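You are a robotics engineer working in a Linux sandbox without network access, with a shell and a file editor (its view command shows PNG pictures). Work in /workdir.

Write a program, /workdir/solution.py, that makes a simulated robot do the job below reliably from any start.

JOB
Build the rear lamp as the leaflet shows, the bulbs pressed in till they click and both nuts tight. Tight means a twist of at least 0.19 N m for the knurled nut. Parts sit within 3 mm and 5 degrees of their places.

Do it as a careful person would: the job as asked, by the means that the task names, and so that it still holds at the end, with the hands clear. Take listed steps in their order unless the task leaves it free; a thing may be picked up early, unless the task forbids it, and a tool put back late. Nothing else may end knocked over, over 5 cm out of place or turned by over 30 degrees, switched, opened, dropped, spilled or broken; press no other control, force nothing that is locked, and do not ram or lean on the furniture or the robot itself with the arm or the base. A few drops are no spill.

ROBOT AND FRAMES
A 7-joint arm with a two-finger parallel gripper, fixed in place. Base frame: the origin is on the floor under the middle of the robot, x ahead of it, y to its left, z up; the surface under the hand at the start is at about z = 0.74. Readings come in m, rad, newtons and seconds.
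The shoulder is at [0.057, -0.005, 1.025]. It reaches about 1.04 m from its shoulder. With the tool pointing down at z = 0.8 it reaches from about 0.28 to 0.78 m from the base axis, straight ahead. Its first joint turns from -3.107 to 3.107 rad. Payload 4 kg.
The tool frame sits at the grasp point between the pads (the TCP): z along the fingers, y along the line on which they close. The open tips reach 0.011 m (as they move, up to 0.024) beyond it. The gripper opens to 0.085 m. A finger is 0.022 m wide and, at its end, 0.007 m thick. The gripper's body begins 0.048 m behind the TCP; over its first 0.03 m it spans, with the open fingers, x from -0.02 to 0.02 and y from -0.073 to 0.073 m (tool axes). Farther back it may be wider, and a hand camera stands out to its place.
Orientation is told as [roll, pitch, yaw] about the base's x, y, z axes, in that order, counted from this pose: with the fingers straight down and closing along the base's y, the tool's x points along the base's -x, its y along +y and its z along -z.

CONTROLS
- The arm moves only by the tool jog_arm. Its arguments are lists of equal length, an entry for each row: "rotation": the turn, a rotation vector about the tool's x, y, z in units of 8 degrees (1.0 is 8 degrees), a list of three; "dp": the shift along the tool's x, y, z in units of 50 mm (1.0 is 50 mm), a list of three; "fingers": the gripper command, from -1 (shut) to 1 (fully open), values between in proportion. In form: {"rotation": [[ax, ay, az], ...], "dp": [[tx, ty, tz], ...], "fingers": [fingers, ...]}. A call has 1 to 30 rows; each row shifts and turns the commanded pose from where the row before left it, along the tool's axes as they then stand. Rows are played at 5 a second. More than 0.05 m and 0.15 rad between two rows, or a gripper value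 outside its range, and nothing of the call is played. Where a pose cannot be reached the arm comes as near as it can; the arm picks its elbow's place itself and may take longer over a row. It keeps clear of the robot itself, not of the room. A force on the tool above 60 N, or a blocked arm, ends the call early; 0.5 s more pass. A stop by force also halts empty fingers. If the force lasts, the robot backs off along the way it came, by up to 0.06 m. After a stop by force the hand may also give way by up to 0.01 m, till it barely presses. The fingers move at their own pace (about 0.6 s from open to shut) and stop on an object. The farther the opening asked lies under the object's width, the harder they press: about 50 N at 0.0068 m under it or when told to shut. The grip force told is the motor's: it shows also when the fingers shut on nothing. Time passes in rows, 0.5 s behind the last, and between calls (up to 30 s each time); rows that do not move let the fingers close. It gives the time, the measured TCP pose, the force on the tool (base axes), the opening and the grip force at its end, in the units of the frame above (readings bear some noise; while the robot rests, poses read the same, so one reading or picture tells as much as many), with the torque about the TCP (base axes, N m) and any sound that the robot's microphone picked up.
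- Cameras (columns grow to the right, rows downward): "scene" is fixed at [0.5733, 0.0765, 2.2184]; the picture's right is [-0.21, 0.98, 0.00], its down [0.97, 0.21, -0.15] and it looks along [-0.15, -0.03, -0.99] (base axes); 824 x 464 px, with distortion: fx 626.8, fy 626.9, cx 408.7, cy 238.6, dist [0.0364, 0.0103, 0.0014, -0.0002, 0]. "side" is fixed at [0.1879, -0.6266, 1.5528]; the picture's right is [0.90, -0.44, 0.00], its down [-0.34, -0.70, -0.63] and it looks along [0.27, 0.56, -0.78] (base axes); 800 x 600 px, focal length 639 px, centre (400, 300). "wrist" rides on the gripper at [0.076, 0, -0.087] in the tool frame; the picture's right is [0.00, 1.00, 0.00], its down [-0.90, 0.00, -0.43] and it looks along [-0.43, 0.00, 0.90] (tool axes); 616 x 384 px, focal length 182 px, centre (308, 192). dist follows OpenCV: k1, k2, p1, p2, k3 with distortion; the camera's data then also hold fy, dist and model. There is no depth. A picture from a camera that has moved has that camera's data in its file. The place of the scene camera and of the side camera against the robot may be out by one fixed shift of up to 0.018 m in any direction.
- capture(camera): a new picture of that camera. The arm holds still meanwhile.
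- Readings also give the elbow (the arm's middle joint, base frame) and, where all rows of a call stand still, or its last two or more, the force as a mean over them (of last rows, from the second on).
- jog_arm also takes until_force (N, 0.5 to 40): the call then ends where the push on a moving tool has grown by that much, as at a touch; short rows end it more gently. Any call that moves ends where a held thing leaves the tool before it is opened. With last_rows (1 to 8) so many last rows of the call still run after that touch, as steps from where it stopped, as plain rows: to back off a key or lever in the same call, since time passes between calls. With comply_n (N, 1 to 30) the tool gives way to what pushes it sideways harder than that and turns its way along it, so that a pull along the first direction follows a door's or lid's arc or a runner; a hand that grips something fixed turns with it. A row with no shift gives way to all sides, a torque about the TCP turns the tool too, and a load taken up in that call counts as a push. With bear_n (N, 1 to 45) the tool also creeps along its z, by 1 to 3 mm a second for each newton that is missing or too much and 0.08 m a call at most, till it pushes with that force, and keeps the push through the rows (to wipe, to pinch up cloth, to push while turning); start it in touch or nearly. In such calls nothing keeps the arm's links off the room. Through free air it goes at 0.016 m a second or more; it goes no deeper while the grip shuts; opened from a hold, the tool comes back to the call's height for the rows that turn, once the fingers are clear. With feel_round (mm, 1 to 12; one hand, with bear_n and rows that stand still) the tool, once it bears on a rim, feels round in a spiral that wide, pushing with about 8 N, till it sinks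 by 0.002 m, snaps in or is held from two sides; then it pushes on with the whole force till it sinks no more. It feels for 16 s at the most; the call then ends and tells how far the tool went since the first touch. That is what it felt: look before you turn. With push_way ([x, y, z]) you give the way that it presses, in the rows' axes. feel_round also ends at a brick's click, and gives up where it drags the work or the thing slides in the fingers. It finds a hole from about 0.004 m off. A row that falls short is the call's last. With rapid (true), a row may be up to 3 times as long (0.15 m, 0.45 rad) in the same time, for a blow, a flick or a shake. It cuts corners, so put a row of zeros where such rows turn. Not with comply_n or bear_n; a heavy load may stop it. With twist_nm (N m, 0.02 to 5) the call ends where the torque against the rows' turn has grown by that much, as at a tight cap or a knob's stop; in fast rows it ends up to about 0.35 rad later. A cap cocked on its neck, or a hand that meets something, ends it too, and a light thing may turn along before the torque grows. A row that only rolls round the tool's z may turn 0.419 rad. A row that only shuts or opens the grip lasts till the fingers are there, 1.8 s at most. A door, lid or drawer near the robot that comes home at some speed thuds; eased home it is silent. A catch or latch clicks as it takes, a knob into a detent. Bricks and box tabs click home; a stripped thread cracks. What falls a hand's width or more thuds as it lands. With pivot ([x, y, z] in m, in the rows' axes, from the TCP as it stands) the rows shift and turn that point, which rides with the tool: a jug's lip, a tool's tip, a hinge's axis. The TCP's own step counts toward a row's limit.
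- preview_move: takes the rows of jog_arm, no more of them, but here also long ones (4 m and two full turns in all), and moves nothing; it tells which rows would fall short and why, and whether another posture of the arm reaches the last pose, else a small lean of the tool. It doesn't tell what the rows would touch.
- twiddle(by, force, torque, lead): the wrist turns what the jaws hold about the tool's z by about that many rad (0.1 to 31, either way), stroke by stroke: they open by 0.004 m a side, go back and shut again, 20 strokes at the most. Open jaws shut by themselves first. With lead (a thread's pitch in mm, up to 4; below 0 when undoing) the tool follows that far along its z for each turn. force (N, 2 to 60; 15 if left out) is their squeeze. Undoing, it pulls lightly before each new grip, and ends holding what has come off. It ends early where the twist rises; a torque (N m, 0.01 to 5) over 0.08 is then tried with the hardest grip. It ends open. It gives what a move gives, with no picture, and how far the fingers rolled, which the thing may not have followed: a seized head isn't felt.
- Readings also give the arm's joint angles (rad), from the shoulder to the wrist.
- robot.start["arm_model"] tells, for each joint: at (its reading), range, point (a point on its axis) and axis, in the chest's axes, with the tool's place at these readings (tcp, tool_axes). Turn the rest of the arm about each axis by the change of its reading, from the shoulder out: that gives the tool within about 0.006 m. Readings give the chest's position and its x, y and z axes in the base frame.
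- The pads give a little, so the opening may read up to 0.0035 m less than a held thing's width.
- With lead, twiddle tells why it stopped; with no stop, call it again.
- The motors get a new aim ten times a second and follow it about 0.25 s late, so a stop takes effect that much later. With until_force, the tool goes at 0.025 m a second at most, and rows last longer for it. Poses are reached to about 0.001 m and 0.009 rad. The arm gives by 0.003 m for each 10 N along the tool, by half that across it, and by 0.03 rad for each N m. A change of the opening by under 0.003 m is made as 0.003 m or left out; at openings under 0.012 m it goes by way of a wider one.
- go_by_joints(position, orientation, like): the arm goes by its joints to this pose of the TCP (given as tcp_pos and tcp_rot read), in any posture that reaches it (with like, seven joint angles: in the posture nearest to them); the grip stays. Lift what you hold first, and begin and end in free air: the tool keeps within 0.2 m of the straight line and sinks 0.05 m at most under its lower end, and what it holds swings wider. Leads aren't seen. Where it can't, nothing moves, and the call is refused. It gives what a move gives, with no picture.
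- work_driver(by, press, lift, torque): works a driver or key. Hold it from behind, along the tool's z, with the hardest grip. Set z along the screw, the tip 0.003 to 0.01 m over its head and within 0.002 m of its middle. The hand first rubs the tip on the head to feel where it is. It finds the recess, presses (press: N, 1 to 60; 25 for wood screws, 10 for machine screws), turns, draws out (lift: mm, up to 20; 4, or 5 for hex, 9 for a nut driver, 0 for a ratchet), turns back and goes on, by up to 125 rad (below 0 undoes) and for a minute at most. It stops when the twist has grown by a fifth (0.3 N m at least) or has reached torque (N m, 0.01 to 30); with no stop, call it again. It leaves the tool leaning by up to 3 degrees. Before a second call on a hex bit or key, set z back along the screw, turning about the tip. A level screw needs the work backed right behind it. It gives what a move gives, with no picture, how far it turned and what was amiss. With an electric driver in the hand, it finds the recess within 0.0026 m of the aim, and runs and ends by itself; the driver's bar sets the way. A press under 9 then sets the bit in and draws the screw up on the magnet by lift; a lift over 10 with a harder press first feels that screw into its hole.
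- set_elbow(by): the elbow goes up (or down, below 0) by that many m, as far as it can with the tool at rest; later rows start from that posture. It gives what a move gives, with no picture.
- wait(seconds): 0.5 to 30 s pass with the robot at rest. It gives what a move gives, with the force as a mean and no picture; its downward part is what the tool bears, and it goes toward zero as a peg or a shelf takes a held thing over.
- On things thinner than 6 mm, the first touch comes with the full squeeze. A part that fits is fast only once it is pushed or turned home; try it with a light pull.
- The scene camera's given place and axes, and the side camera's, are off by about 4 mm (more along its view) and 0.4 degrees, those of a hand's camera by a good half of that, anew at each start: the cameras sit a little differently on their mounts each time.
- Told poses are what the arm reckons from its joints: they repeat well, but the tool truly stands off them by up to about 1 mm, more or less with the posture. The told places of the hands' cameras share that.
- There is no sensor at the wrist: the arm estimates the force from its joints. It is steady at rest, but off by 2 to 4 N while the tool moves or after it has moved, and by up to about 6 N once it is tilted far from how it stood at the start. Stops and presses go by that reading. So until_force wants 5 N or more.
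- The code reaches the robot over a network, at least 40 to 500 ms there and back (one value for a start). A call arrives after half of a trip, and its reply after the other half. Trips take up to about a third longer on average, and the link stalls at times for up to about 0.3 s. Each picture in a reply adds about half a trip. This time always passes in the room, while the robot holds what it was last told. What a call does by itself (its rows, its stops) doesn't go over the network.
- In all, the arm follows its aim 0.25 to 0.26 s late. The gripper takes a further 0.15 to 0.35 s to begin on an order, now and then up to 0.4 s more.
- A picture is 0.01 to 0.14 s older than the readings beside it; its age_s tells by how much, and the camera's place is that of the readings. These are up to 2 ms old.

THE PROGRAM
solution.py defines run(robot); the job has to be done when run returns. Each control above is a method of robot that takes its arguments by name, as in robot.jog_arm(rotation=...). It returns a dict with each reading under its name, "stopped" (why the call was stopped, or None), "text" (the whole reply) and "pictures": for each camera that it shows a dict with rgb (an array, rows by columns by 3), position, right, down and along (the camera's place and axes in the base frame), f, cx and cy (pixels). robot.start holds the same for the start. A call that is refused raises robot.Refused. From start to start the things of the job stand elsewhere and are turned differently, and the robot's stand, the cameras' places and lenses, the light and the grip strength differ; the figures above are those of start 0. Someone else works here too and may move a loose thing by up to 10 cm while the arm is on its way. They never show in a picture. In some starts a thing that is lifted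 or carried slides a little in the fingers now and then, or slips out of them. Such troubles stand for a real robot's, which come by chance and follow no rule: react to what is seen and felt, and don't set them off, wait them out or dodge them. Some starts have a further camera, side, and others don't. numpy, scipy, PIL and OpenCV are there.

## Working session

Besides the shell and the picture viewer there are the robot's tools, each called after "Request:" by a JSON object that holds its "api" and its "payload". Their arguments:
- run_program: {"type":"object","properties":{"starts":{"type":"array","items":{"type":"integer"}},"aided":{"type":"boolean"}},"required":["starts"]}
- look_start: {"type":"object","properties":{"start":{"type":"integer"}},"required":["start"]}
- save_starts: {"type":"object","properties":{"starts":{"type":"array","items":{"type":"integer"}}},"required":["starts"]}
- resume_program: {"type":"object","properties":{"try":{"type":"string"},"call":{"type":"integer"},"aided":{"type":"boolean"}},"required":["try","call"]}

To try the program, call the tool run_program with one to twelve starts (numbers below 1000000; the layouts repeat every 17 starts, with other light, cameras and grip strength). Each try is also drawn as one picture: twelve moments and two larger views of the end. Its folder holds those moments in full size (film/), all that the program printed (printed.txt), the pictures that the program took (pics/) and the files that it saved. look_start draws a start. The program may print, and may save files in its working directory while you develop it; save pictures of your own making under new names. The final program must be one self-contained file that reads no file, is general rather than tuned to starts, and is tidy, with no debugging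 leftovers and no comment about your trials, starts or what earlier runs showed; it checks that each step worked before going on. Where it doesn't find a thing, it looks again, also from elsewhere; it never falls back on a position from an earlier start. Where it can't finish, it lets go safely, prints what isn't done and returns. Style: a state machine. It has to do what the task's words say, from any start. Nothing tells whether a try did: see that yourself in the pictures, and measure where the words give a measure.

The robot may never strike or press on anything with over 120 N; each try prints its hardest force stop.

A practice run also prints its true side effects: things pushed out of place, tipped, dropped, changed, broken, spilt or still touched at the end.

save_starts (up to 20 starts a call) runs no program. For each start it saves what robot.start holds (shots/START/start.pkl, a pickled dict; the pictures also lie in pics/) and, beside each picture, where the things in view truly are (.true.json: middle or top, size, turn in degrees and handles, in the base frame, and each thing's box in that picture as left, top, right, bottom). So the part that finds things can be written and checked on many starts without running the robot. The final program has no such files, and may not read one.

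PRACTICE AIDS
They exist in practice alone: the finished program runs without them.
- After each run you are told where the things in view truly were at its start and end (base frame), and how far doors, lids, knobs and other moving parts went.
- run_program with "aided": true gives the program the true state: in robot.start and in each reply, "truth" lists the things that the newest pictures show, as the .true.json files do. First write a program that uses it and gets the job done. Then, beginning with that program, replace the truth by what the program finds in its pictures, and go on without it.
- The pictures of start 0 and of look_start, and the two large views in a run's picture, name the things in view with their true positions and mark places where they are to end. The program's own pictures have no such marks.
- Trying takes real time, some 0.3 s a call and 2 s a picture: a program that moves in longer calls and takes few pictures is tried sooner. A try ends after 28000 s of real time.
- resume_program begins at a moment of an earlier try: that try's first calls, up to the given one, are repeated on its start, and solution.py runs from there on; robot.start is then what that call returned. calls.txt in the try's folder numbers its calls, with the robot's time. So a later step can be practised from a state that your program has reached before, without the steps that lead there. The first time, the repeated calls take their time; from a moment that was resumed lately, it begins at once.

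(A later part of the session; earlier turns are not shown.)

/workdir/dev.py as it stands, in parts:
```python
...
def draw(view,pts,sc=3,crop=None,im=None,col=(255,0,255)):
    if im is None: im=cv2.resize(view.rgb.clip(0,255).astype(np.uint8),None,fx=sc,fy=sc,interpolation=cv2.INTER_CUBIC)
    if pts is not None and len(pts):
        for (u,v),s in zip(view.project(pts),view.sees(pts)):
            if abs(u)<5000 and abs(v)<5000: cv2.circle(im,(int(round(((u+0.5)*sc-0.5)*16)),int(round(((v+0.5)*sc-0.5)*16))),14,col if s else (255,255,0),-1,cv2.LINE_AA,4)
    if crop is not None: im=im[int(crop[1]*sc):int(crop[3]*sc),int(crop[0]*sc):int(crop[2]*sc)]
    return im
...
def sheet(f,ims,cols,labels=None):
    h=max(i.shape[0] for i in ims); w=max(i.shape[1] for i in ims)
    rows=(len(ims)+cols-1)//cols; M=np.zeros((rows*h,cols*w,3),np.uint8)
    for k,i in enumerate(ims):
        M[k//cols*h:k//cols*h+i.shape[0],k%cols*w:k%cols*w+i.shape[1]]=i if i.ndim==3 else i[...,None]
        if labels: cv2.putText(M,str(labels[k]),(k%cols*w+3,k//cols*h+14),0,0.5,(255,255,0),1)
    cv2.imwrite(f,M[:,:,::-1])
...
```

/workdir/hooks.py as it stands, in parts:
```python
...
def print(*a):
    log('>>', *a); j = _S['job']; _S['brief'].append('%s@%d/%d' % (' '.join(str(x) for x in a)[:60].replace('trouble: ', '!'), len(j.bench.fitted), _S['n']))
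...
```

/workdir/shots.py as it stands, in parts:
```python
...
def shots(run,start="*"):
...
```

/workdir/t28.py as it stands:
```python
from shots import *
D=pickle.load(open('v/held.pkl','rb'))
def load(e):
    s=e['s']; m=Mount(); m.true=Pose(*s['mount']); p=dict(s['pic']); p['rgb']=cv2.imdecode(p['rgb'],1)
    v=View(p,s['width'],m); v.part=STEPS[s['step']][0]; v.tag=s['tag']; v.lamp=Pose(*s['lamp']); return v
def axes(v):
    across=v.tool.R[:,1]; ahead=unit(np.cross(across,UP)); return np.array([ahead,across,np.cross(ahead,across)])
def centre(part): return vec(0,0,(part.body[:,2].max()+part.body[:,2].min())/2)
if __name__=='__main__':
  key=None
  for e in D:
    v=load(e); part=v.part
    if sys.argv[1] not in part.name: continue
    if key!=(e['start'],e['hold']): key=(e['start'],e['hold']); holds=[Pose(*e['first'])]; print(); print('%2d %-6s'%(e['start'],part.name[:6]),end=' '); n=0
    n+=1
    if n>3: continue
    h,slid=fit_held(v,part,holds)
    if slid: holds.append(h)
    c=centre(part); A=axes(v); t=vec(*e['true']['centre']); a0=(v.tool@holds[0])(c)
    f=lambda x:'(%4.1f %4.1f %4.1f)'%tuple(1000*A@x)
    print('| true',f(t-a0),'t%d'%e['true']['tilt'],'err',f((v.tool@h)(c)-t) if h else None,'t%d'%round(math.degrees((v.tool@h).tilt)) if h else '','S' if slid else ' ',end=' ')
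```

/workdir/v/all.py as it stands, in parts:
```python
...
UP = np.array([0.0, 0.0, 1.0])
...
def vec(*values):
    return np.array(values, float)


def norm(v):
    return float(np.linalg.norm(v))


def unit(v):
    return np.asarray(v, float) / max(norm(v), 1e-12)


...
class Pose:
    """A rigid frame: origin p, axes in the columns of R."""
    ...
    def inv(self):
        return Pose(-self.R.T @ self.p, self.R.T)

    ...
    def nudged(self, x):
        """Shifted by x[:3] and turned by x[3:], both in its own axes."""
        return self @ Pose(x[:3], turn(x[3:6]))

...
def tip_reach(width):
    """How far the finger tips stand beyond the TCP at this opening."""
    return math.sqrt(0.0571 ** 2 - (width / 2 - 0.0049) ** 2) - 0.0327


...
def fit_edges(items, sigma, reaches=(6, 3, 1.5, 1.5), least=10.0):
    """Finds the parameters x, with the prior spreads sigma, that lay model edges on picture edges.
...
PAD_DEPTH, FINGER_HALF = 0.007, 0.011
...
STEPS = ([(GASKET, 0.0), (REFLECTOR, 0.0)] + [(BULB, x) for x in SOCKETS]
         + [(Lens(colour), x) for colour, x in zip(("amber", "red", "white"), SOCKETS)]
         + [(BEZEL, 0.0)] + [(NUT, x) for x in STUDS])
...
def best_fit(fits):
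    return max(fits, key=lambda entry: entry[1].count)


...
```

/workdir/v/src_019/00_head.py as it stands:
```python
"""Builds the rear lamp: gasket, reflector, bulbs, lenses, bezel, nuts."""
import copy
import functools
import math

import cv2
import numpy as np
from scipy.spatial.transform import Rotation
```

```bash
cd /workdir; cat > t27.py <<'EOF'
from shots import *
D=[]
for run in sys.argv[1:]:
  for d in sorted(glob.glob(f'runs/{int(run):03d}_*')):
    s=int(d.split('start')[1])
    try: S=pickle.load(open(d+'/shots.pkl','rb'))
    except Exception as e: continue
    first=None; k=0
    for i,e in enumerate(S):
        if e['tag'].startswith('take'): first=None
        if e['tag'] in('bring wrist','insert wrist') and e['truth']:
            if first is None: first=e['held']; k+=1
            part=STEPS[e['step']][0]
            T=[t for t in e['truth'] if part.name in t['name']]
            if not T: continue
            t=min(T,key=lambda t:norm(vec(*t['centre'])-e['pic']['position']))
            D.append(dict(start=f'{run}.{s}',i=i,hold=k,s=e,first=first,true=t))
pickle.dump(D,open('v/held.pkl','wb')); print(len(D))
EOF
python3 t27.py 19 20
cat > t29.py <<'EOF'
from t28 import *
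def fits(view,part,hold):
    across = view.tool.R[:, 1]; ahead = unit(np.cross(across, UP))
    pads = Pose(view.tool(UP * (tip_reach(view.width) - PAD_DEPTH)), np.array([ahead, across, np.cross(ahead, across)]).T)
    def fit_from(hold, start, sigma, reaches):
        between = pads.inv() @ view.tool @ hold
        fit = fit_edges([(view, part.edges, lambda x: (pads.nudged(start + x) @ between, None))], sigma, reaches)
        return view.tool.inv() @ pads.nudged(start + fit.x) @ between, fit
    firm=fit_from(hold, np.zeros(6), (0.0006, 0.0002, 0.001, 0.01, 0.005, 0.005), (3, 1.5, 1.5))
    loose=[fit_from(hold, vec(0, 0, -down, 0, swivel, 0), (0.001, 0.0003, 0.003, 0.02, 0.06, 0.01), (5, 3, 1.5, 1.5)) for down in (0.002, 0.007, 0.012, 0.017) for swivel in part.swivels]
    return firm,loose
key=None
for e in D:
    part=STEPS[e['s']['step']][0]
    if sys.argv[1] not in part.name: continue
    if key!=(e['start'],e['hold']): key=(e['start'],e['hold']); n=0
    n+=1
    if n>2: continue
    v=load(e); hold=Pose(*e['first']); firm,loose=fits(v,part,hold)
    c=centre(part); A=axes(v); t=vec(*e['true']['centre']); a0=(v.tool@hold)(c)
    f=lambda x:'(%4.1f %5.1f)'%tuple((1000*A@x)[[0,2]])
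    b=best_fit(loose)
    if norm((A@(t-a0))[[0,2]])>0.0027 or norm((v.tool@b[0])(c)-a0)>0.003 and b[1].count>firm[1].count:
        print(e['start'],e['i'],n,'true',f(t-a0),'t%d'%e['true']['tilt'],'|',' '.join('%s%d/%d'%(f((v.tool@h)(c)-a0),F.count,round(F.count/max(F.share,1e-9))) for h,F in [firm]+(loose if len(loose)<5 else [b])))
EOF
for p in bulb lens nut; do echo $p; python3 t29.py $p; done
```

```text
523
bulb
19.1 37 2 true (-0.7  -1.1) t2 | ( 0.0   0.1)26/40 (-0.2  -1.6)25/42 ( 0.0  -5.1)24/49 (-0.2 -13.5)30/57 (-0.1 -17.2)21/59
19.1 58 1 true ( 1.1  -2.7) t1 | ( 0.0   0.2)12/39 ( 0.7  -2.3)22/43 ( 0.2  -6.7)8/52 (-0.1 -13.9)7/57 ( 0.0 -17.8)7/59
19.1 86 2 true ( 0.3  -1.0) t1 | (-0.1  -0.7)16/41 ( 0.1  -3.2)20/45 ( 0.5  -3.5)21/46 (-0.0 -12.6)17/55 (-0.2 -19.6)11/59
19.10 50 2 true (-32.6 -17.8) t0 | (-0.1  -0.6)21/43 (-0.4  -4.0)36/48 (-0.2  -4.2)37/48 (-0.0 -12.3)28/57 (-0.3 -17.0)26/61
19.11 62 1 true (-46.5 -58.7) t0 | (-0.1  -0.9)36/44 ( 0.2  -1.1)41/44 (-0.0  -8.2)17/55 ( 0.0 -11.5)14/56 ( 0.0 -18.0)13/61
19.11 63 2 true (-46.1 -17.4) t0 | (-0.2  -0.9)28/44 (-0.6  -1.1)33/45 ( 0.2  -5.3)34/52 ( 0.2 -12.4)31/56 (-0.2 -18.1)18/61
19.12 95 1 true (-95.4 -58.7) t0 | (-0.1  -0.9)12/42 ( 0.4  -1.3)16/43 ( 0.2  -6.6)2/53 (-0.1 -12.7)9/55 ( 0.2 -16.2)6/57
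19.12 96 2 true (-95.6 -17.7) t0 | (-0.2  -1.1)38/43 ( 0.1  -1.4)37/43 ( 0.1  -5.8)33/52 ( 0.1 -12.4)27/55 (-0.1 -17.5)19/59
19.2 59 1 true (-46.8 -59.3) t0 | (-0.1  -0.5)6/40 ( 0.1  -2.0)31/43 ( 0.3  -2.1)32/43 (-0.0 -13.2)6/57 ( 0.1 -17.0)10/59
19.2 60 2 true (-45.2 -18.6) t0 | (-0.1  -1.1)18/41 ( 0.1  -1.6)33/42 ( 0.1  -4.9)17/48 ( 0.1 -11.8)21/57 ( 0.1 -18.3)20/60
19.3 51 1 true (-46.0 -60.9) t0 | (-0.2  -1.3)41/45 ( 0.3  -1.7)43/45 (-0.0  -8.4)18/57 (-0.0 -15.6)15/60 ( 0.2 -17.6)10/60
19.3 52 2 true (-44.8 -19.8) t0 | (-0.3  -1.6)35/46 (-0.3  -1.6)41/47 ( 0.0  -6.9)38/56 (-0.5 -13.4)30/59 ( 0.1 -17.9)23/60
19.5 44 1 true (-45.4 -61.5) t0 | (-0.2  -1.1)41/45 (-0.1  -1.3)42/45 (-0.0  -6.4)22/54 ( 0.0 -12.8)15/58 (-0.0 -18.4)17/60
19.5 45 2 true (-44.2 -19.9) t0 | (-0.2  -1.1)42/45 (-0.2  -1.2)43/45 ( 0.0  -4.9)33/51 (-0.0 -12.7)33/57 ( 0.1 -18.2)28/60
19.5 57 1 true (-92.5 -59.5) t0 | (-0.2  -1.3)39/43 ( 0.2  -1.7)43/45 (-0.0  -9.4)20/56 (-0.2 -14.2)15/58 ( 0.0 -18.3)14/61
19.5 58 2 true (-91.8 -19.3) t0 | (-0.2  -1.3)37/44 (-0.4  -1.5)38/45 (-0.0  -5.4)35/51 ( 0.2 -12.7)35/56 (-0.0 -18.5)21/61
19.8 40 2 true (-33.9 -19.6) t0 | (-0.1  -0.2)20/41 ( 0.2  -5.2)46/50 ( 0.0  -5.4)40/51 (-0.1 -12.4)34/56 (-0.1 -17.5)33/60
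19.8 54 1 true (-96.1 -59.7) t0 | (-0.1  -0.3)40/43 (-0.1  -0.3)40/43 (-0.1  -8.4)20/56 (-0.2 -14.3)14/58 ( 0.2 -17.4)12/60
19.8 55 2 true (-96.3 -18.6) t0 | (-0.1  -0.2)33/44 (-0.3  -0.2)36/44 ( 0.2  -4.8)25/49 ( 0.2 -11.9)31/56 ( 0.0 -17.2)30/60
19.9 55 2 true (-155.7 -60.5) t85 | (-0.1  -0.7)19/41 (-0.2  -2.2)42/43 ( 0.2  -5.4)31/48 (-0.1 -12.2)29/57 (-0.0 -17.9)20/59
19.9 67 1 true (-46.5 -60.8) t0 | ( 0.0  -0.4)28/42 ( 0.5  -0.7)28/41 ( 0.3  -5.4)21/51 ( 0.1 -11.7)18/57 ( 0.3 -15.2)21/58
19.9 68 2 true (-46.0 -18.2) t0 | (-0.1  -0.6)29/42 (-0.2  -1.9)28/44 ( 0.2  -5.4)30/51 ( 0.3 -12.2)22/56 (-0.0 -17.9)15/60
19.9 80 1 true (-94.5 -59.4) t0 | (-0.0  -0.3)21/42 ( 0.2  -2.3)36/46 ( 0.3  -6.0)26/52 ( 0.3 -11.7)27/57 ( 0.4 -15.9)15/58
19.9 81 2 true (-93.7 -17.8) t0 | (-0.2  -0.9)17/42 (-0.4  -2.7)27/46 ( 0.1  -5.9)26/52 (-0.2 -11.7)24/58 ( 0.1 -17.0)15/59
20.10 68 2 true (-32.3 -17.7) t0 | (-0.3  -1.4)31/43 (-0.4  -1.7)40/43 (-0.1  -7.3)30/55 (-0.5 -13.1)34/57 (-0.1 -16.6)25/59
20.10 82 1 true (-32.7 -58.8) t0 | (-0.1  -1.0)31/44 ( 0.2  -1.7)39/43 ( 0.0  -9.0)22/57 ( 0.0 -13.2)18/58 (-0.2 -19.1)15/61
20.10 83 2 true (-32.1 -16.7) t0 | (-0.2  -1.0)33/44 ( 0.0  -1.7)33/44 (-0.2  -9.2)32/57 ( 0.1  -9.6)33/57 (-0.0 -15.8)26/60
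20.12 41 1 true ( 1.6  -3.9) t1 | ( 0.0   0.1)13/40 ( 1.0  -3.8)21/46 ( 1.2  -4.0)28/46 ( 0.2 -11.7)9/56 (-0.1 -19.4)11/60
20.12 42 2 true ( 0.6  -4.0) t4 | ( 0.1   0.1)25/40 ( 0.4  -4.4)41/46 ( 0.1  -6.5)40/52 ( 0.4 -11.0)31/56 ( 0.5 -16.6)28/58
20.12 69 1 true (-95.2 -60.0) t0 | ( 0.0  -0.3)19/41 ( 0.7  -1.0)26/41 ( 0.1  -7.4)11/55 (-0.1 -13.7)9/58 ( 0.5 -15.5)10/57
20.12 70 2 true (-94.1 -17.4) t0 | (-0.2  -0.9)28/41 (-0.1  -1.2)35/43 (-0.0  -6.6)34/53 ( 0.1 -13.3)26/55 (-0.1 -18.8)14/59
20.13 46 1 true (-48.7 -58.9) t0 | (-0.2  -1.0)26/42 ( 0.4  -2.1)41/44 ( 0.2  -6.2)18/52 (-0.0 -13.7)12/57 ( 0.1 -16.6)8/58
20.13 47 2 true (-48.3 -17.7) t0 | (-0.2  -1.4)30/44 (-0.3  -1.7)35/44 ( 0.0  -6.7)31/53 (-0.0 -13.6)28/57 ( 0.3 -18.7)19/61
20.14 47 1 true (-92.3 -59.9) t0 | (-0.1  -1.0)30/46 ( 0.2  -1.2)30/44 (-0.2  -9.1)12/56 (-0.2 -12.6)16/56 ( 0.1 -17.6)10/58
20.14 48 2 true (-91.6 -17.4) t0 | (-0.2  -1.2)33/46 (-0.2  -1.8)31/46 ( 0.1  -5.8)33/52 ( 0.1 -12.3)26/55 ( 0.1 -18.3)21/60
20.15 53 1 true (-47.5 -59.6) t0 | ( 0.1  -0.2)22/42 ( 0.8  -0.9)31/42 ( 0.1  -8.3)10/56 (-0.1 -14.8)10/58 ( 0.3 -16.6)9/58
20.15 54 2 true (-47.2 -17.2) t0 | (-0.1  -0.6)36/43 (-0.3  -0.6)36/43 (-0.1  -5.2)32/51 ( 0.0 -13.2)25/57 (-0.0 -18.1)19/60
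20.15 65 1 true (-94.5 -59.4) t0 | ( 0.0  -0.3)14/42 ( 0.9   1.0)22/39 ( 0.2  -6.4)8/55 ( 0.0 -14.7)12/58 ( 0.4 -15.2)14/58
20.15 66 2 true (-92.9 -16.2) t0 | ( 0.1  -0.0)30/42 (-0.0  -2.5)33/45 ( 0.3  -2.8)33/45 (-0.2 -14.5)14/57 (-0.2 -19.6)18/60
20.15 83 1 true (-94.7 -59.4) t0 | ( 0.0  -0.3)22/42 ( 0.6  -0.9)28/42 ( 0.1  -7.4)11/56 (-0.0 -15.1)11/58 ( 0.3 -15.6)13/58
20.15 84 2 true (-94.8 -16.4) t0 | (-0.1  -1.0)33/43 ( 0.1  -1.3)32/44 ( 0.2  -4.0)28/48 ( 0.1 -12.7)21/56 (-0.3 -18.3)11/60
20.16 68 2 true ( 0.9  -3.0) t0 | (-0.0  -0.2)24/45 (-0.0  -2.5)42/49 ( 0.7  -5.1)36/53 ( 0.1 -11.5)22/55 (-0.2 -19.5)18/61
20.16 80 2 true (-0.2  -3.1) t0 | (-0.1  -0.3)22/45 (-0.1  -2.3)40/47 ( 0.4  -5.0)37/51 ( 0.1 -10.6)24/56 (-0.2 -19.1)9/62
20.5 40 1 true (-46.5 -59.3) t0 | (-0.2  -1.3)40/45 ( 0.1  -1.6)42/45 ( 0.0  -8.1)20/56 (-0.0 -13.1)12/58 ( 0.2 -18.2)12/60
20.5 41 2 true (-45.7 -17.3) t0 | (-0.1  -1.0)32/43 ( 0.0  -1.4)39/45 ( 0.1  -5.5)32/52 ( 0.5 -12.8)36/56 (-0.1 -18.2)21/60
20.5 52 1 true (-93.4 -58.8) t0 | (-0.1  -1.1)41/44 ( 0.1  -1.3)42/45 (-0.1  -8.5)19/56 (-0.0 -12.9)16/58 ( 0.3 -17.7)12/59
20.5 53 2 true (-92.3 -17.8) t0 | (-0.2  -1.1)39/44 (-0.3  -1.2)38/44 ( 0.0  -5.2)31/52 (-0.1 -12.8)39/58 (-0.1 -18.3)24/59
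20.7 39 2 true ( 0.1  -1.0) t1 | (-0.1  -0.8)21/43 (-0.2  -1.3)25/44 ( 0.2  -3.6)27/47 (-0.0 -13.5)29/55 ( 0.0 -15.6)21/57
20.8 45 2 true (-33.9 -16.3) t0 | ( 0.0   0.1)40/42 ( 0.2  -0.1)39/42 ( 0.1  -7.7)32/56 ( 0.2 -10.8)38/56 (-0.3 -19.0)21/62
20.8 51 1 true (-95.4 -58.3) t0 | (-0.1  -0.7)41/43 (-0.1  -0.7)41/43 (-0.1  -7.5)19/55 (-0.1 -14.0)16/58 ( 0.1 -17.7)14/60
20.8 52 2 true (-94.8 -16.5) t0 | (-0.1  -0.6)35/42 (-0.5  -0.8)37/44 ( 0.0  -5.2)31/50 (-0.4 -12.6)32/57 (-0.0 -18.0)25/61
lens
19.1 105 2 true ( 1.5  -0.8) t1 | (-0.2   0.0)16/43 ( 0.2   0.7)17/42 (-0.1  -6.3)20/48 (-0.1 -11.3)20/49 (-0.1 -16.9)16/51
19.11 100 1 true ( 0.2  -1.4) t0 | ( 0.2   0.3)34/47 ( 0.2   0.3)38/48 ( 0.8  -3.2)40/48 ( 0.5 -11.6)22/52 ( 0.4 -16.4)22/51
19.12 112 2 true ( 2.5 -10.2) t0 | ( 0.0  -0.1)15/47 ( 0.3  -6.4)29/50 ( 0.6  -7.0)33/50 ( 0.9  -7.9)31/51 (-0.6 -20.2)16/58
20.15 108 1 true ( 1.9  -4.5) t3 | ( 0.3  -0.1)24/49 ( 0.9  -1.4)40/50 ( 0.5  -4.5)25/49 ( 0.3 -12.5)15/54 (-0.3 -18.6)25/55
20.15 109 2 true ( 1.8  -4.0) t1 | ( 0.2  -0.7)27/49 ( 1.2  -2.1)46/50 ( 0.8  -4.9)28/50 ( 0.9 -11.6)25/55 ( 0.4 -16.8)23/55
20.4 74 2 true ( 0.1   0.3) t0 | ( 0.4   0.4)25/40 ( 0.5   0.5)29/37 ( 0.6  -4.2)32/40 ( 0.4 -10.7)20/42 ( 0.2 -16.7)19/45
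nut
```

```bash
cd /workdir; sed -n 232,330p runs/020_start6/log.txt | grep -v "^      fit" | cut -c1-190; python3 - <<'EOF'
from shots import *
V=shots(20,6); ims=[];lab=[]
for i,v in enumerate(V):
    if v.step==8 and v.s['cam']=='wrist' and v.tag.split()[0] in('find','take','draw_near') and len(ims)<12: ims.append(draw(v,None,0.8)); lab.append('%d %s'%(i,v.tag))
sheet('v/a.png',ims,4,lab)
EOF
```

```text
[plan] step 8 call 439 shot 96 t=681 p=[0.216 0.643 0.844] q=[ 1.3  0.8 -0.1  1.4  0.1  0.6 -0.1]
    grasp 232 cost -2.00 risk 0.00 ease 0.58 pitch 0.00 w 0.000/0.000 rest [0.2691 0.6398 0.754 ] plates 0 cpu 0.4
[draw_near] step 8 call 439 shot 96 t=681 p=[0.216 0.643 0.844] q=[ 1.3  0.8 -0.1  1.4  0.1  0.6 -0.1]
      #440 jog_arm t=685 p=[0.2232, 0.6823, 0.812] F=[1.3, -1.3, 1.1] T=[0.03, 0.2, 0.2] w=0.0000/43 stop='' heard=None 
      #441 jog_arm t=686 p=[0.2234, 0.6822, 0.8118] F=[1.2, -1.3, 0.8] T=[0.08, 0.18, 0.24] w=0.0000/43 stop='' heard=None 
      #443 jog_arm t=688 p=[0.2243, 0.6834, 0.812] F=[0.8, -1.0, 0.5] T=[-0.06, 0.1, 0.17] w=0.0000/43 stop='' heard=None 
      #444 jog_arm t=690 p=[0.2244, 0.6833, 0.772] F=[1.1, -0.2, 0.6] T=[-0.2, 0.14, 0.21] w=0.0000/43 stop='' heard=None 
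      #445 jog_arm t=692 p=[0.2371, 0.6723, 0.7769] F=[-1.9, 1.6, -0.3] T=[0.02, -0.18, 0.28] w=0.0000/43 stop='touch' heard=None 
      #446 jog_arm t=693 p=[0.2312, 0.6767, 0.7761] F=[0.6, -0.6, 0.1] T=[0.1, -0.07, 0.15] w=0.0000/43 stop='' heard=None 
      #447 jog_arm t=695 p=[0.2313, 0.678, 0.8365] F=[1.6, -0.5, 0.3] T=[0.06, 0.13, -0.02] w=0.0000/44 stop='' heard=None 
[find] step 8 call 447 shot 97 t=695 p=[0.231 0.678 0.836] q=[ 1.3  1.1 -0.1  0.6  0.1  1.4 -0.1]
    found bezel [0.2295 0.683  0.7534] tilt 0.36 [([0.23, 0.683, 0.753], 21)] cpu 1.4
[plan] step 8 call 454 shot 99 t=704 p=[0.221 0.644 0.843] q=[ 1.3  0.8 -0.1  1.4  0.1  0.6 -0.1]
    grasp 233 cost -1.70 risk 0.12 ease 1.00 pitch 0.30 w 0.000/0.000 rest [0.273  0.6409 0.754 ] plates 0 cpu 0.4
[draw_near] step 8 call 454 shot 99 t=704 p=[0.221 0.644 0.843] q=[ 1.3  0.8 -0.1  1.4  0.1  0.6 -0.1]
      #455 jog_arm t=707 p=[0.2265, 0.6772, 0.8137] F=[2.3, -0.7, 1.5] T=[-0.04, 0.29, 0.3] w=0.0000/41 stop='' heard=None 
      #456 jog_arm t=708 p=[0.2266, 0.6773, 0.8143] F=[2.3, -0.9, 1.5] T=[-0.01, 0.29, 0.29] w=0.0000/41 stop='' heard=None 
      #458 jog_arm t=709 p=[0.2266, 0.6782, 0.8144] F=[2.0, -0.6, 1.1] T=[-0.01, 0.19, 0.38] w=0.0000/40 stop='' heard=None 
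      #459 jog_arm t=712 p=[0.2268, 0.677, 0.7718] F=[0.4, 0.6, 1.3] T=[-0.15, 0.09, 0.13] w=0.0000/41 stop='' heard=None 
      #460 jog_arm t=714 p=[0.2362, 0.6694, 0.7745] F=[2.0, -0.8, 0.1] T=[0.26, 0.25, 0.15] w=0.0000/41 stop='touch' heard=None 
      #461 jog_arm t=715 p=[0.2302, 0.6756, 0.7747] F=[2.6, -1.7, 0.3] T=[0.21, 0.35, 0.15] w=0.0000/41 stop='' heard=None 
      #462 jog_arm t=717 p=[0.2304, 0.6753, 0.8349] F=[1.6, -0.9, -0.7] T=[0.16, 0.27, 0.26] w=0.0000/41 stop='' heard=None 
[find] step 8 call 462 shot 100 t=717 p=[0.23  0.675 0.835] q=[ 1.3  0.9 -0.1  1.2  0.1  0.7 -0.1]
    found bezel [0.2328 0.6841 0.7538] tilt 0.37 [([0.233, 0.684, 0.753], 21)] cpu 1.4
[plan] step 8 call 469 shot 102 t=725 p=[0.223 0.645 0.844] q=[ 1.3  0.8 -0.1  1.4  0.1  0.6 -0.1]
    grasp 3 cost 0.40 risk 0.00 ease 1.00 pitch 0.20 w 0.056/0.076 rest [0.5382 0.4685 0.7505] plates 0 cpu 1.4
[take] step 8 call 471 shot 104 t=725 p=[0.223 0.645 0.844] q=[ 1.3  0.8 -0.1  1.4  0.1  0.6 -0.1]
>> trouble: the fingers did not close on the bezel
[recover] step 8 call 484 shot 106 t=744 p=[0.239 0.717 0.773] q=[ 1.2  1.2 -0.3  0.7  0.2  1.   0.5]
      #485 jog_arm t=745 p=[0.2229, 0.7116, 0.78] F=[-12.9, -16.5, 14.0] T=[-0.45, 1.01, 1.48] w=0.0089/58 stop='touch' heard=None 
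[find] step 8 call 487 shot 106 t=749 p=[0.238 0.716 0.832] q=[ 1.2  1.1 -0.3  0.7  0.2  1.2  0.5]
    found bezel [0.2747 0.7331 0.7509] tilt 0.27 [([0.275, 0.733, 0.751], 15)] cpu 1.5
[plan] step 8 call 501 shot 110 t=766 p=[0.349 0.668 0.844] q=[ 1.1  0.9 -0.2  1.1  0.1  0.8  0.1]
    grasp 233 cost -1.70 risk 0.38 ease 1.00 pitch 0.30 w 0.000/0.000 rest [0.3166 0.6901 0.754 ] plates 0 cpu 0.3
[draw_near] step 8 call 501 shot 110 t=766 p=[0.349 0.668 0.844] q=[ 1.1  0.9 -0.2  1.1  0.1  0.8  0.1]
      #502 jog_arm t=769 p=[0.2735, 0.7298, 0.8146] F=[1.7, -0.8, 0.1] T=[-0.03, 0.39, 0.23] w=0.0000/44 stop='' heard=None 
      #503 jog_arm t=770 p=[0.2737, 0.7297, 0.8156] F=[1.7, -0.7, 0.1] T=[-0.07, 0.39, 0.23] w=0.0000/44 stop='' heard=None 
      #505 jog_arm t=772 p=[0.2737, 0.7296, 0.8154] F=[1.7, -0.8, 0.1] T=[-0.04, 0.38, 0.22] w=0.0000/44 stop='' heard=None 
      #506 jog_arm t=774 p=[0.2735, 0.7289, 0.7706] F=[0.6, -0.4, 0.2] T=[0.0, 0.01, 0.26] w=0.0000/44 stop='' heard=None 
      #507 jog_arm t=778 p=[0.3247, 0.6781, 0.7715] F=[1.6, 0.1, 2.1] T=[-0.03, 0.25, 0.13] w=0.0000/44 stop='' heard=None 
      #508 jog_arm t=779 p=[0.3193, 0.6833, 0.7708] F=[1.8, -1.5, -0.3] T=[0.32, 0.23, 0.29] w=0.0000/44 stop='' heard=None 
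      #509 jog_arm t=780 p=[0.3194, 0.6833, 0.8316] F=[1.7, -0.5, -0.4] T=[0.07, 0.27, 0.21] w=0.0000/44 stop='' heard=None 
[find] step 8 call 509 shot 111 t=780 p=[0.319 0.683 0.832] q=[ 1.2  1.  -0.1  1.   0.1  0.9 -0.1]
    found bezel [0.3178 0.6971 0.7433] tilt 0.00 [([0.318, 0.697, 0.743], 0)] cpu 0.7
[plan] step 8 call 516 shot 113 t=788 p=[0.387 0.619 0.844] q=[ 1.   0.9 -0.2  1.2  0.1  0.7  0.1]
    grasp 225 cost 2.40 risk 0.36 ease 0.99 pitch 0.40 w 0.018/0.046 rest [0.1978 0.6371 0.74  ] plates 0 cpu 0.8
[take] step 8 call 518 shot 115 t=788 p=[0.387 0.619 0.844] q=[ 1.   0.9 -0.2  1.2  0.1  0.7  0.1]
[lay_down] step 8 call 528 shot 117 t=803 p=[0.335 0.671 0.799] q=[ 1.3  1.   0.1  1.2  0.1  0.6 -0.6]
      #530 jog_arm t=808 p=[0.216, 0.6108, 0.7677] F=[0.7, -1.7, 0.8] T=[0.1, 0.17, 0.36] w=0.0144/59 stop='touch' heard=None 
[find] step 8 call 532 shot 117 t=810 p=[0.215 0.61  0.828] q=[ 1.6  0.8  0.2  1.5  0.2  0.5 -0.8]
    found bezel [0.1984 0.6383 0.7432] tilt 0.00 [([0.199, 0.637, 0.743], 0)] cpu 0.8
[plan] step 8 call 539 shot 119 t=820 p=[0.273 0.563 0.864] q=[ 1.1  0.9 -0.1  1.1  0.1  1.1  0.1]
    grasp 0 cost 0.00 risk 0.00 ease 1.00 pitch 0.00 w 0.058/0.078 rest None plates 0 cpu 0.8
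[take] step 8 call 539 shot 119 t=820 p=[0.273 0.563 0.864] q=[ 1.1  0.9 -0.1  1.1  0.1  1.1  0.1]
[bring] step 8 call 549 shot 121 t=835 p=[0.176 0.66  0.79 ] q=[ 1.3  1.1 -0.3  0.8  0.3  1.2  0.8]
      held [-31.3  -0.   16.4] now [-0.3 -0.   0.6] 0.2  TRUE [-0.8 -0.7  0.7] 0
      held [-31.3  -0.   16.4] now [-0.3 -0.   0.5] 0.1  TRUE [-0.8 -0.8  0.5] 0
    lined up [  0.3   0.7  49.2 125.3  -0.3  48.9]
[insert] step 8 call 560 shot 123 t=848 p=[0.43  0.405 0.841] q=[ 0.6  0.8 -0.4  1.4  0.3  1.   1.3]
      height 49.6 (enough 25.0)
      #562 jog_arm t=854 p=[0.4298, 0.4054, 0.8094] F=[0.3, -1.1, 0.6] T=[0.08, -0.04, 0.12] w=0.0581/58 stop='touch' heard=None 
      held [-31.3  -0.   16.4] now [-0.3 -0.   0.5] 0.2  TRUE [-0.8 -0.7  0.9] 0
      height 17.5 (enough 25.0)
[check] step 8 call 566 shot 124 t=858 p=[0.43  0.405 0.87 ] q=[ 0.6  0.8 -0.4  1.4  0.3  1.1  1.3]
    seen [ 0.9 -0.7  0.5] 0.004 end_step
    true [[0.6, 0.4, 20.0, 0]]
[find] step 9 call 568 shot 125 t=859 p=[0.43  0.405 0.869] q=[ 0.6  0.8 -0.4  1.4  0.3  1.1  1.3]
    found nut [0.5786 0.0995 0.7471] tilt 0.00 [([0.304, 0.348, 0.748], 0), ([0.579, 0.099, 0.748], 0)] cpu 1.1
[plan] step 9 call 574 shot 128 t=868 p=[0.527 0.085 0.864] q=[ 0.3  0.6  0.2  1.7 -0.1  0.9  0.1]
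    grasp 18 cost 0.00 risk 0.00 ease 1.00 pitch 0.00 w 0.026/0.044 rest None plates 0 cpu 0.4
[take] step 9 call 574 shot 128 t=868 p=[0.527 0.085 0.864] q=[ 0.3  0.6  0.2  1.7 -0.1  0.9  0.1]
[bring] step 9 call 585 shot 130 t=886 p=[0.579 0.101 0.8  ] q=[ 0.6  0.9  0.7  1.6 -0.7  1.  -1.8]
      held [ 0.6 -0.  21.4] now [ 0.3 -0.   0.5] 0.3  TRUE [-0.  -0.1  0.1] 1
      held [ 0.6 -0.  21.4] now [ 0.3 -0.   0.5] 0.3  TRUE [-0.4  0.4 -0.3] 1
    lined up [125.2   0.4  38.8 151.2  15.4  38.9]
[insert] step 9 call 594 shot 132 t=899 p=[0.363 0.47  0.841] q=[ 1.   0.8  0.   1.4 -0.   1.  -0.2]
      height 38.8 (enough 32.0)
      #596 jog_arm t=904 p=[0.3633, 0.4697, 0.8304] F=[1.2, -3.6, -0.3] T=[-0.03, 0.2, 0.22] w=0.0259/17 stop='touch' heard=None 
      height 28.3 (enough 32.0)
[run_down] step 9 call 596 shot 132 t=904 p=[0.363 0.47  0.83 ] q=[ 1.   0.8  0.   1.4 -0.   1.  -0.2]
      #597 twiddle t=968 p=[0.3645, 0.4703, 0.8281] F=[0.6, 0.0, -0.6] T=[-0.09, 0.1, 0.22] w=0.0385/0 stop='' heard=None 15.708
      #598 twiddle t=1041 p=[0.364, 0.4703, 0.8246] F=[0.9, -0.2, -0.3] T=[0.13, 0.04, 0.14] w=0.0385/0 stop='' heard=None 15.708
```

View /workdir/v/a.png

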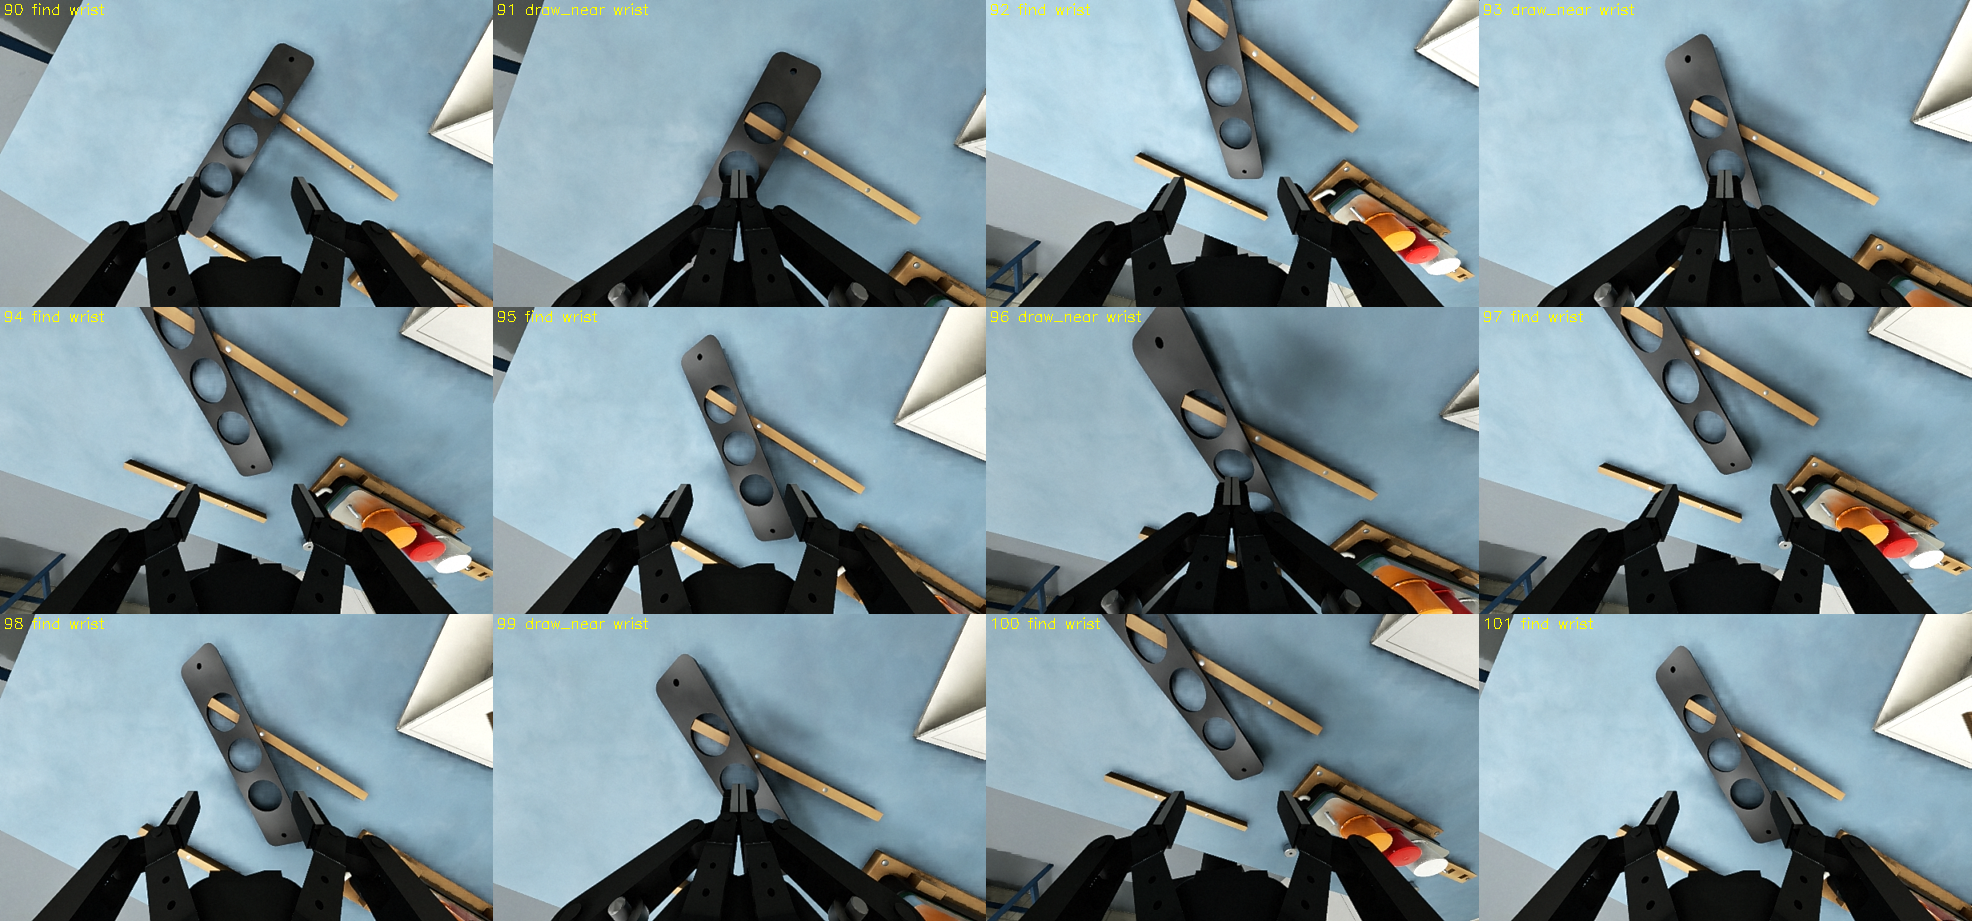

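```bash
cd /workdir; ls; wc -l src/*.py; cat build.sh; cat src/00_head.py src/10_geometry.py
```

```text
__pycache__
build.sh
dev.py
ed.py
exp
hooks.py
lib.py
mont.py
pics
resume.py
runs
shots
shots.py
solution.py
src
start0
stats.py
t1.py
t10.py
t11.py
t12.py
t13.py
t14.py
t15.py
t16.py
t17.py
t18.py
t19.py
t2.py
t20.py
t21.py
t22.py
t23.py
t24.py
t25.py
t26.py
t27.py
t28.py
t29.py
t3.py
t4.py
t5.py
t6.py
t7.py
t8.py
t9.py
v
   11 src/00_head.py
  101 src/10_geometry.py
  258 src/20_arm.py
  205 src/30_view.py
   96 src/35_stencil.py
  362 src/40_parts.py
  185 src/50_bench.py
  131 src/55_hand.py
  486 src/60_job.py
 1835 total
#!/bin/bash
# build.sh extra... : concatenates src/*.py and the extra files into solution.py
cd /workdir; cat src/*.py "$@" > solution.py; python3 -m py_compile solution.py
"""Builds the rear lamp: gasket, reflector, bulbs, lenses, bezel, nuts."""
import copy
import functools
import itertools
import math
import re

import cv2
import numpy as np
from scipy.spatial.transform import Rotation

# ---------------------------------------------------------------- geometry

UP = np.array([0.0, 0.0, 1.0])
TOOL_DOWN = np.diag([-1.0, 1.0, -1.0])


def vec(*values):
    return np.array(values, float)


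def norm(v):
    return float(np.linalg.norm(v))


def unit(v):
    return np.asarray(v, float) / max(norm(v), 1e-12)


def flat(v):
    return vec(v[0], v[1], 0.0)


def heading(angle):
    return vec(math.cos(angle), math.sin(angle), 0.0)


def bearing(v):
    return math.atan2(v[1], v[0])


def wrap(angle):
    return (angle + math.pi) % (2 * math.pi) - math.pi


def turn(rotvec):
    """Rotation matrix of a rotation vector."""
    return cv2.Rodrigues(np.asarray(rotvec, float).reshape(3, 1))[0]


def turn_of(matrix):
    """Rotation vector of a rotation matrix."""
    return Rotation.from_matrix(matrix).as_rotvec()


def swing(a, b):
    """The smallest rotation vector that takes direction a to direction b."""
    axis = np.cross(a, b)
    return unit(axis) * math.atan2(norm(axis), float(np.dot(a, b)))


def box_corners(xs, ys, zs):
    return np.array([(x, y, z) for x in xs for y in ys for z in zs], float)


class Pose:
    """A rigid frame: origin p, axes in the columns of R."""

    def __init__(self, p=(0.0, 0.0, 0.0), R=None):
        self.p = np.array(p, float)
        self.R = np.eye(3) if R is None else np.array(R, float)

    def __matmul__(self, other):
        return Pose(self.p + self.R @ other.p, self.R @ other.R)

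    def __call__(self, points):
        return np.asarray(points, float) @ self.R.T + self.p

    def inv(self):
        return Pose(-self.R.T @ self.p, self.R.T)

    def shifted(self, by):
        return Pose(self.p + by, self.R)

    def raised(self, by):
        return self.shifted(UP * by)

    def at_height(self, z):
        return self.raised(z - self.p[2])

    def nudged(self, x):
        """Shifted by x[:3] and turned by x[3:], both in its own axes."""
        return self @ Pose(x[:3], turn(x[3:6]))

    @property
    def yaw(self):
        return bearing(self.R[:, 0])

    @property
    def tilt(self):
        return math.acos(min(1.0, abs(self.R[2, 2])))


def upright(p, yaw=0.0):
    return Pose(p, turn(UP * yaw))


def tool_axes(yaw, pitch=0.0, roll=0.0):
    """Tool axes; a positive pitch points the fingers towards the heading yaw, with the camera below."""
    return turn(UP * yaw) @ turn([roll, 0, 0]) @ turn([0, -pitch, 0]) @ TOOL_DOWN
```

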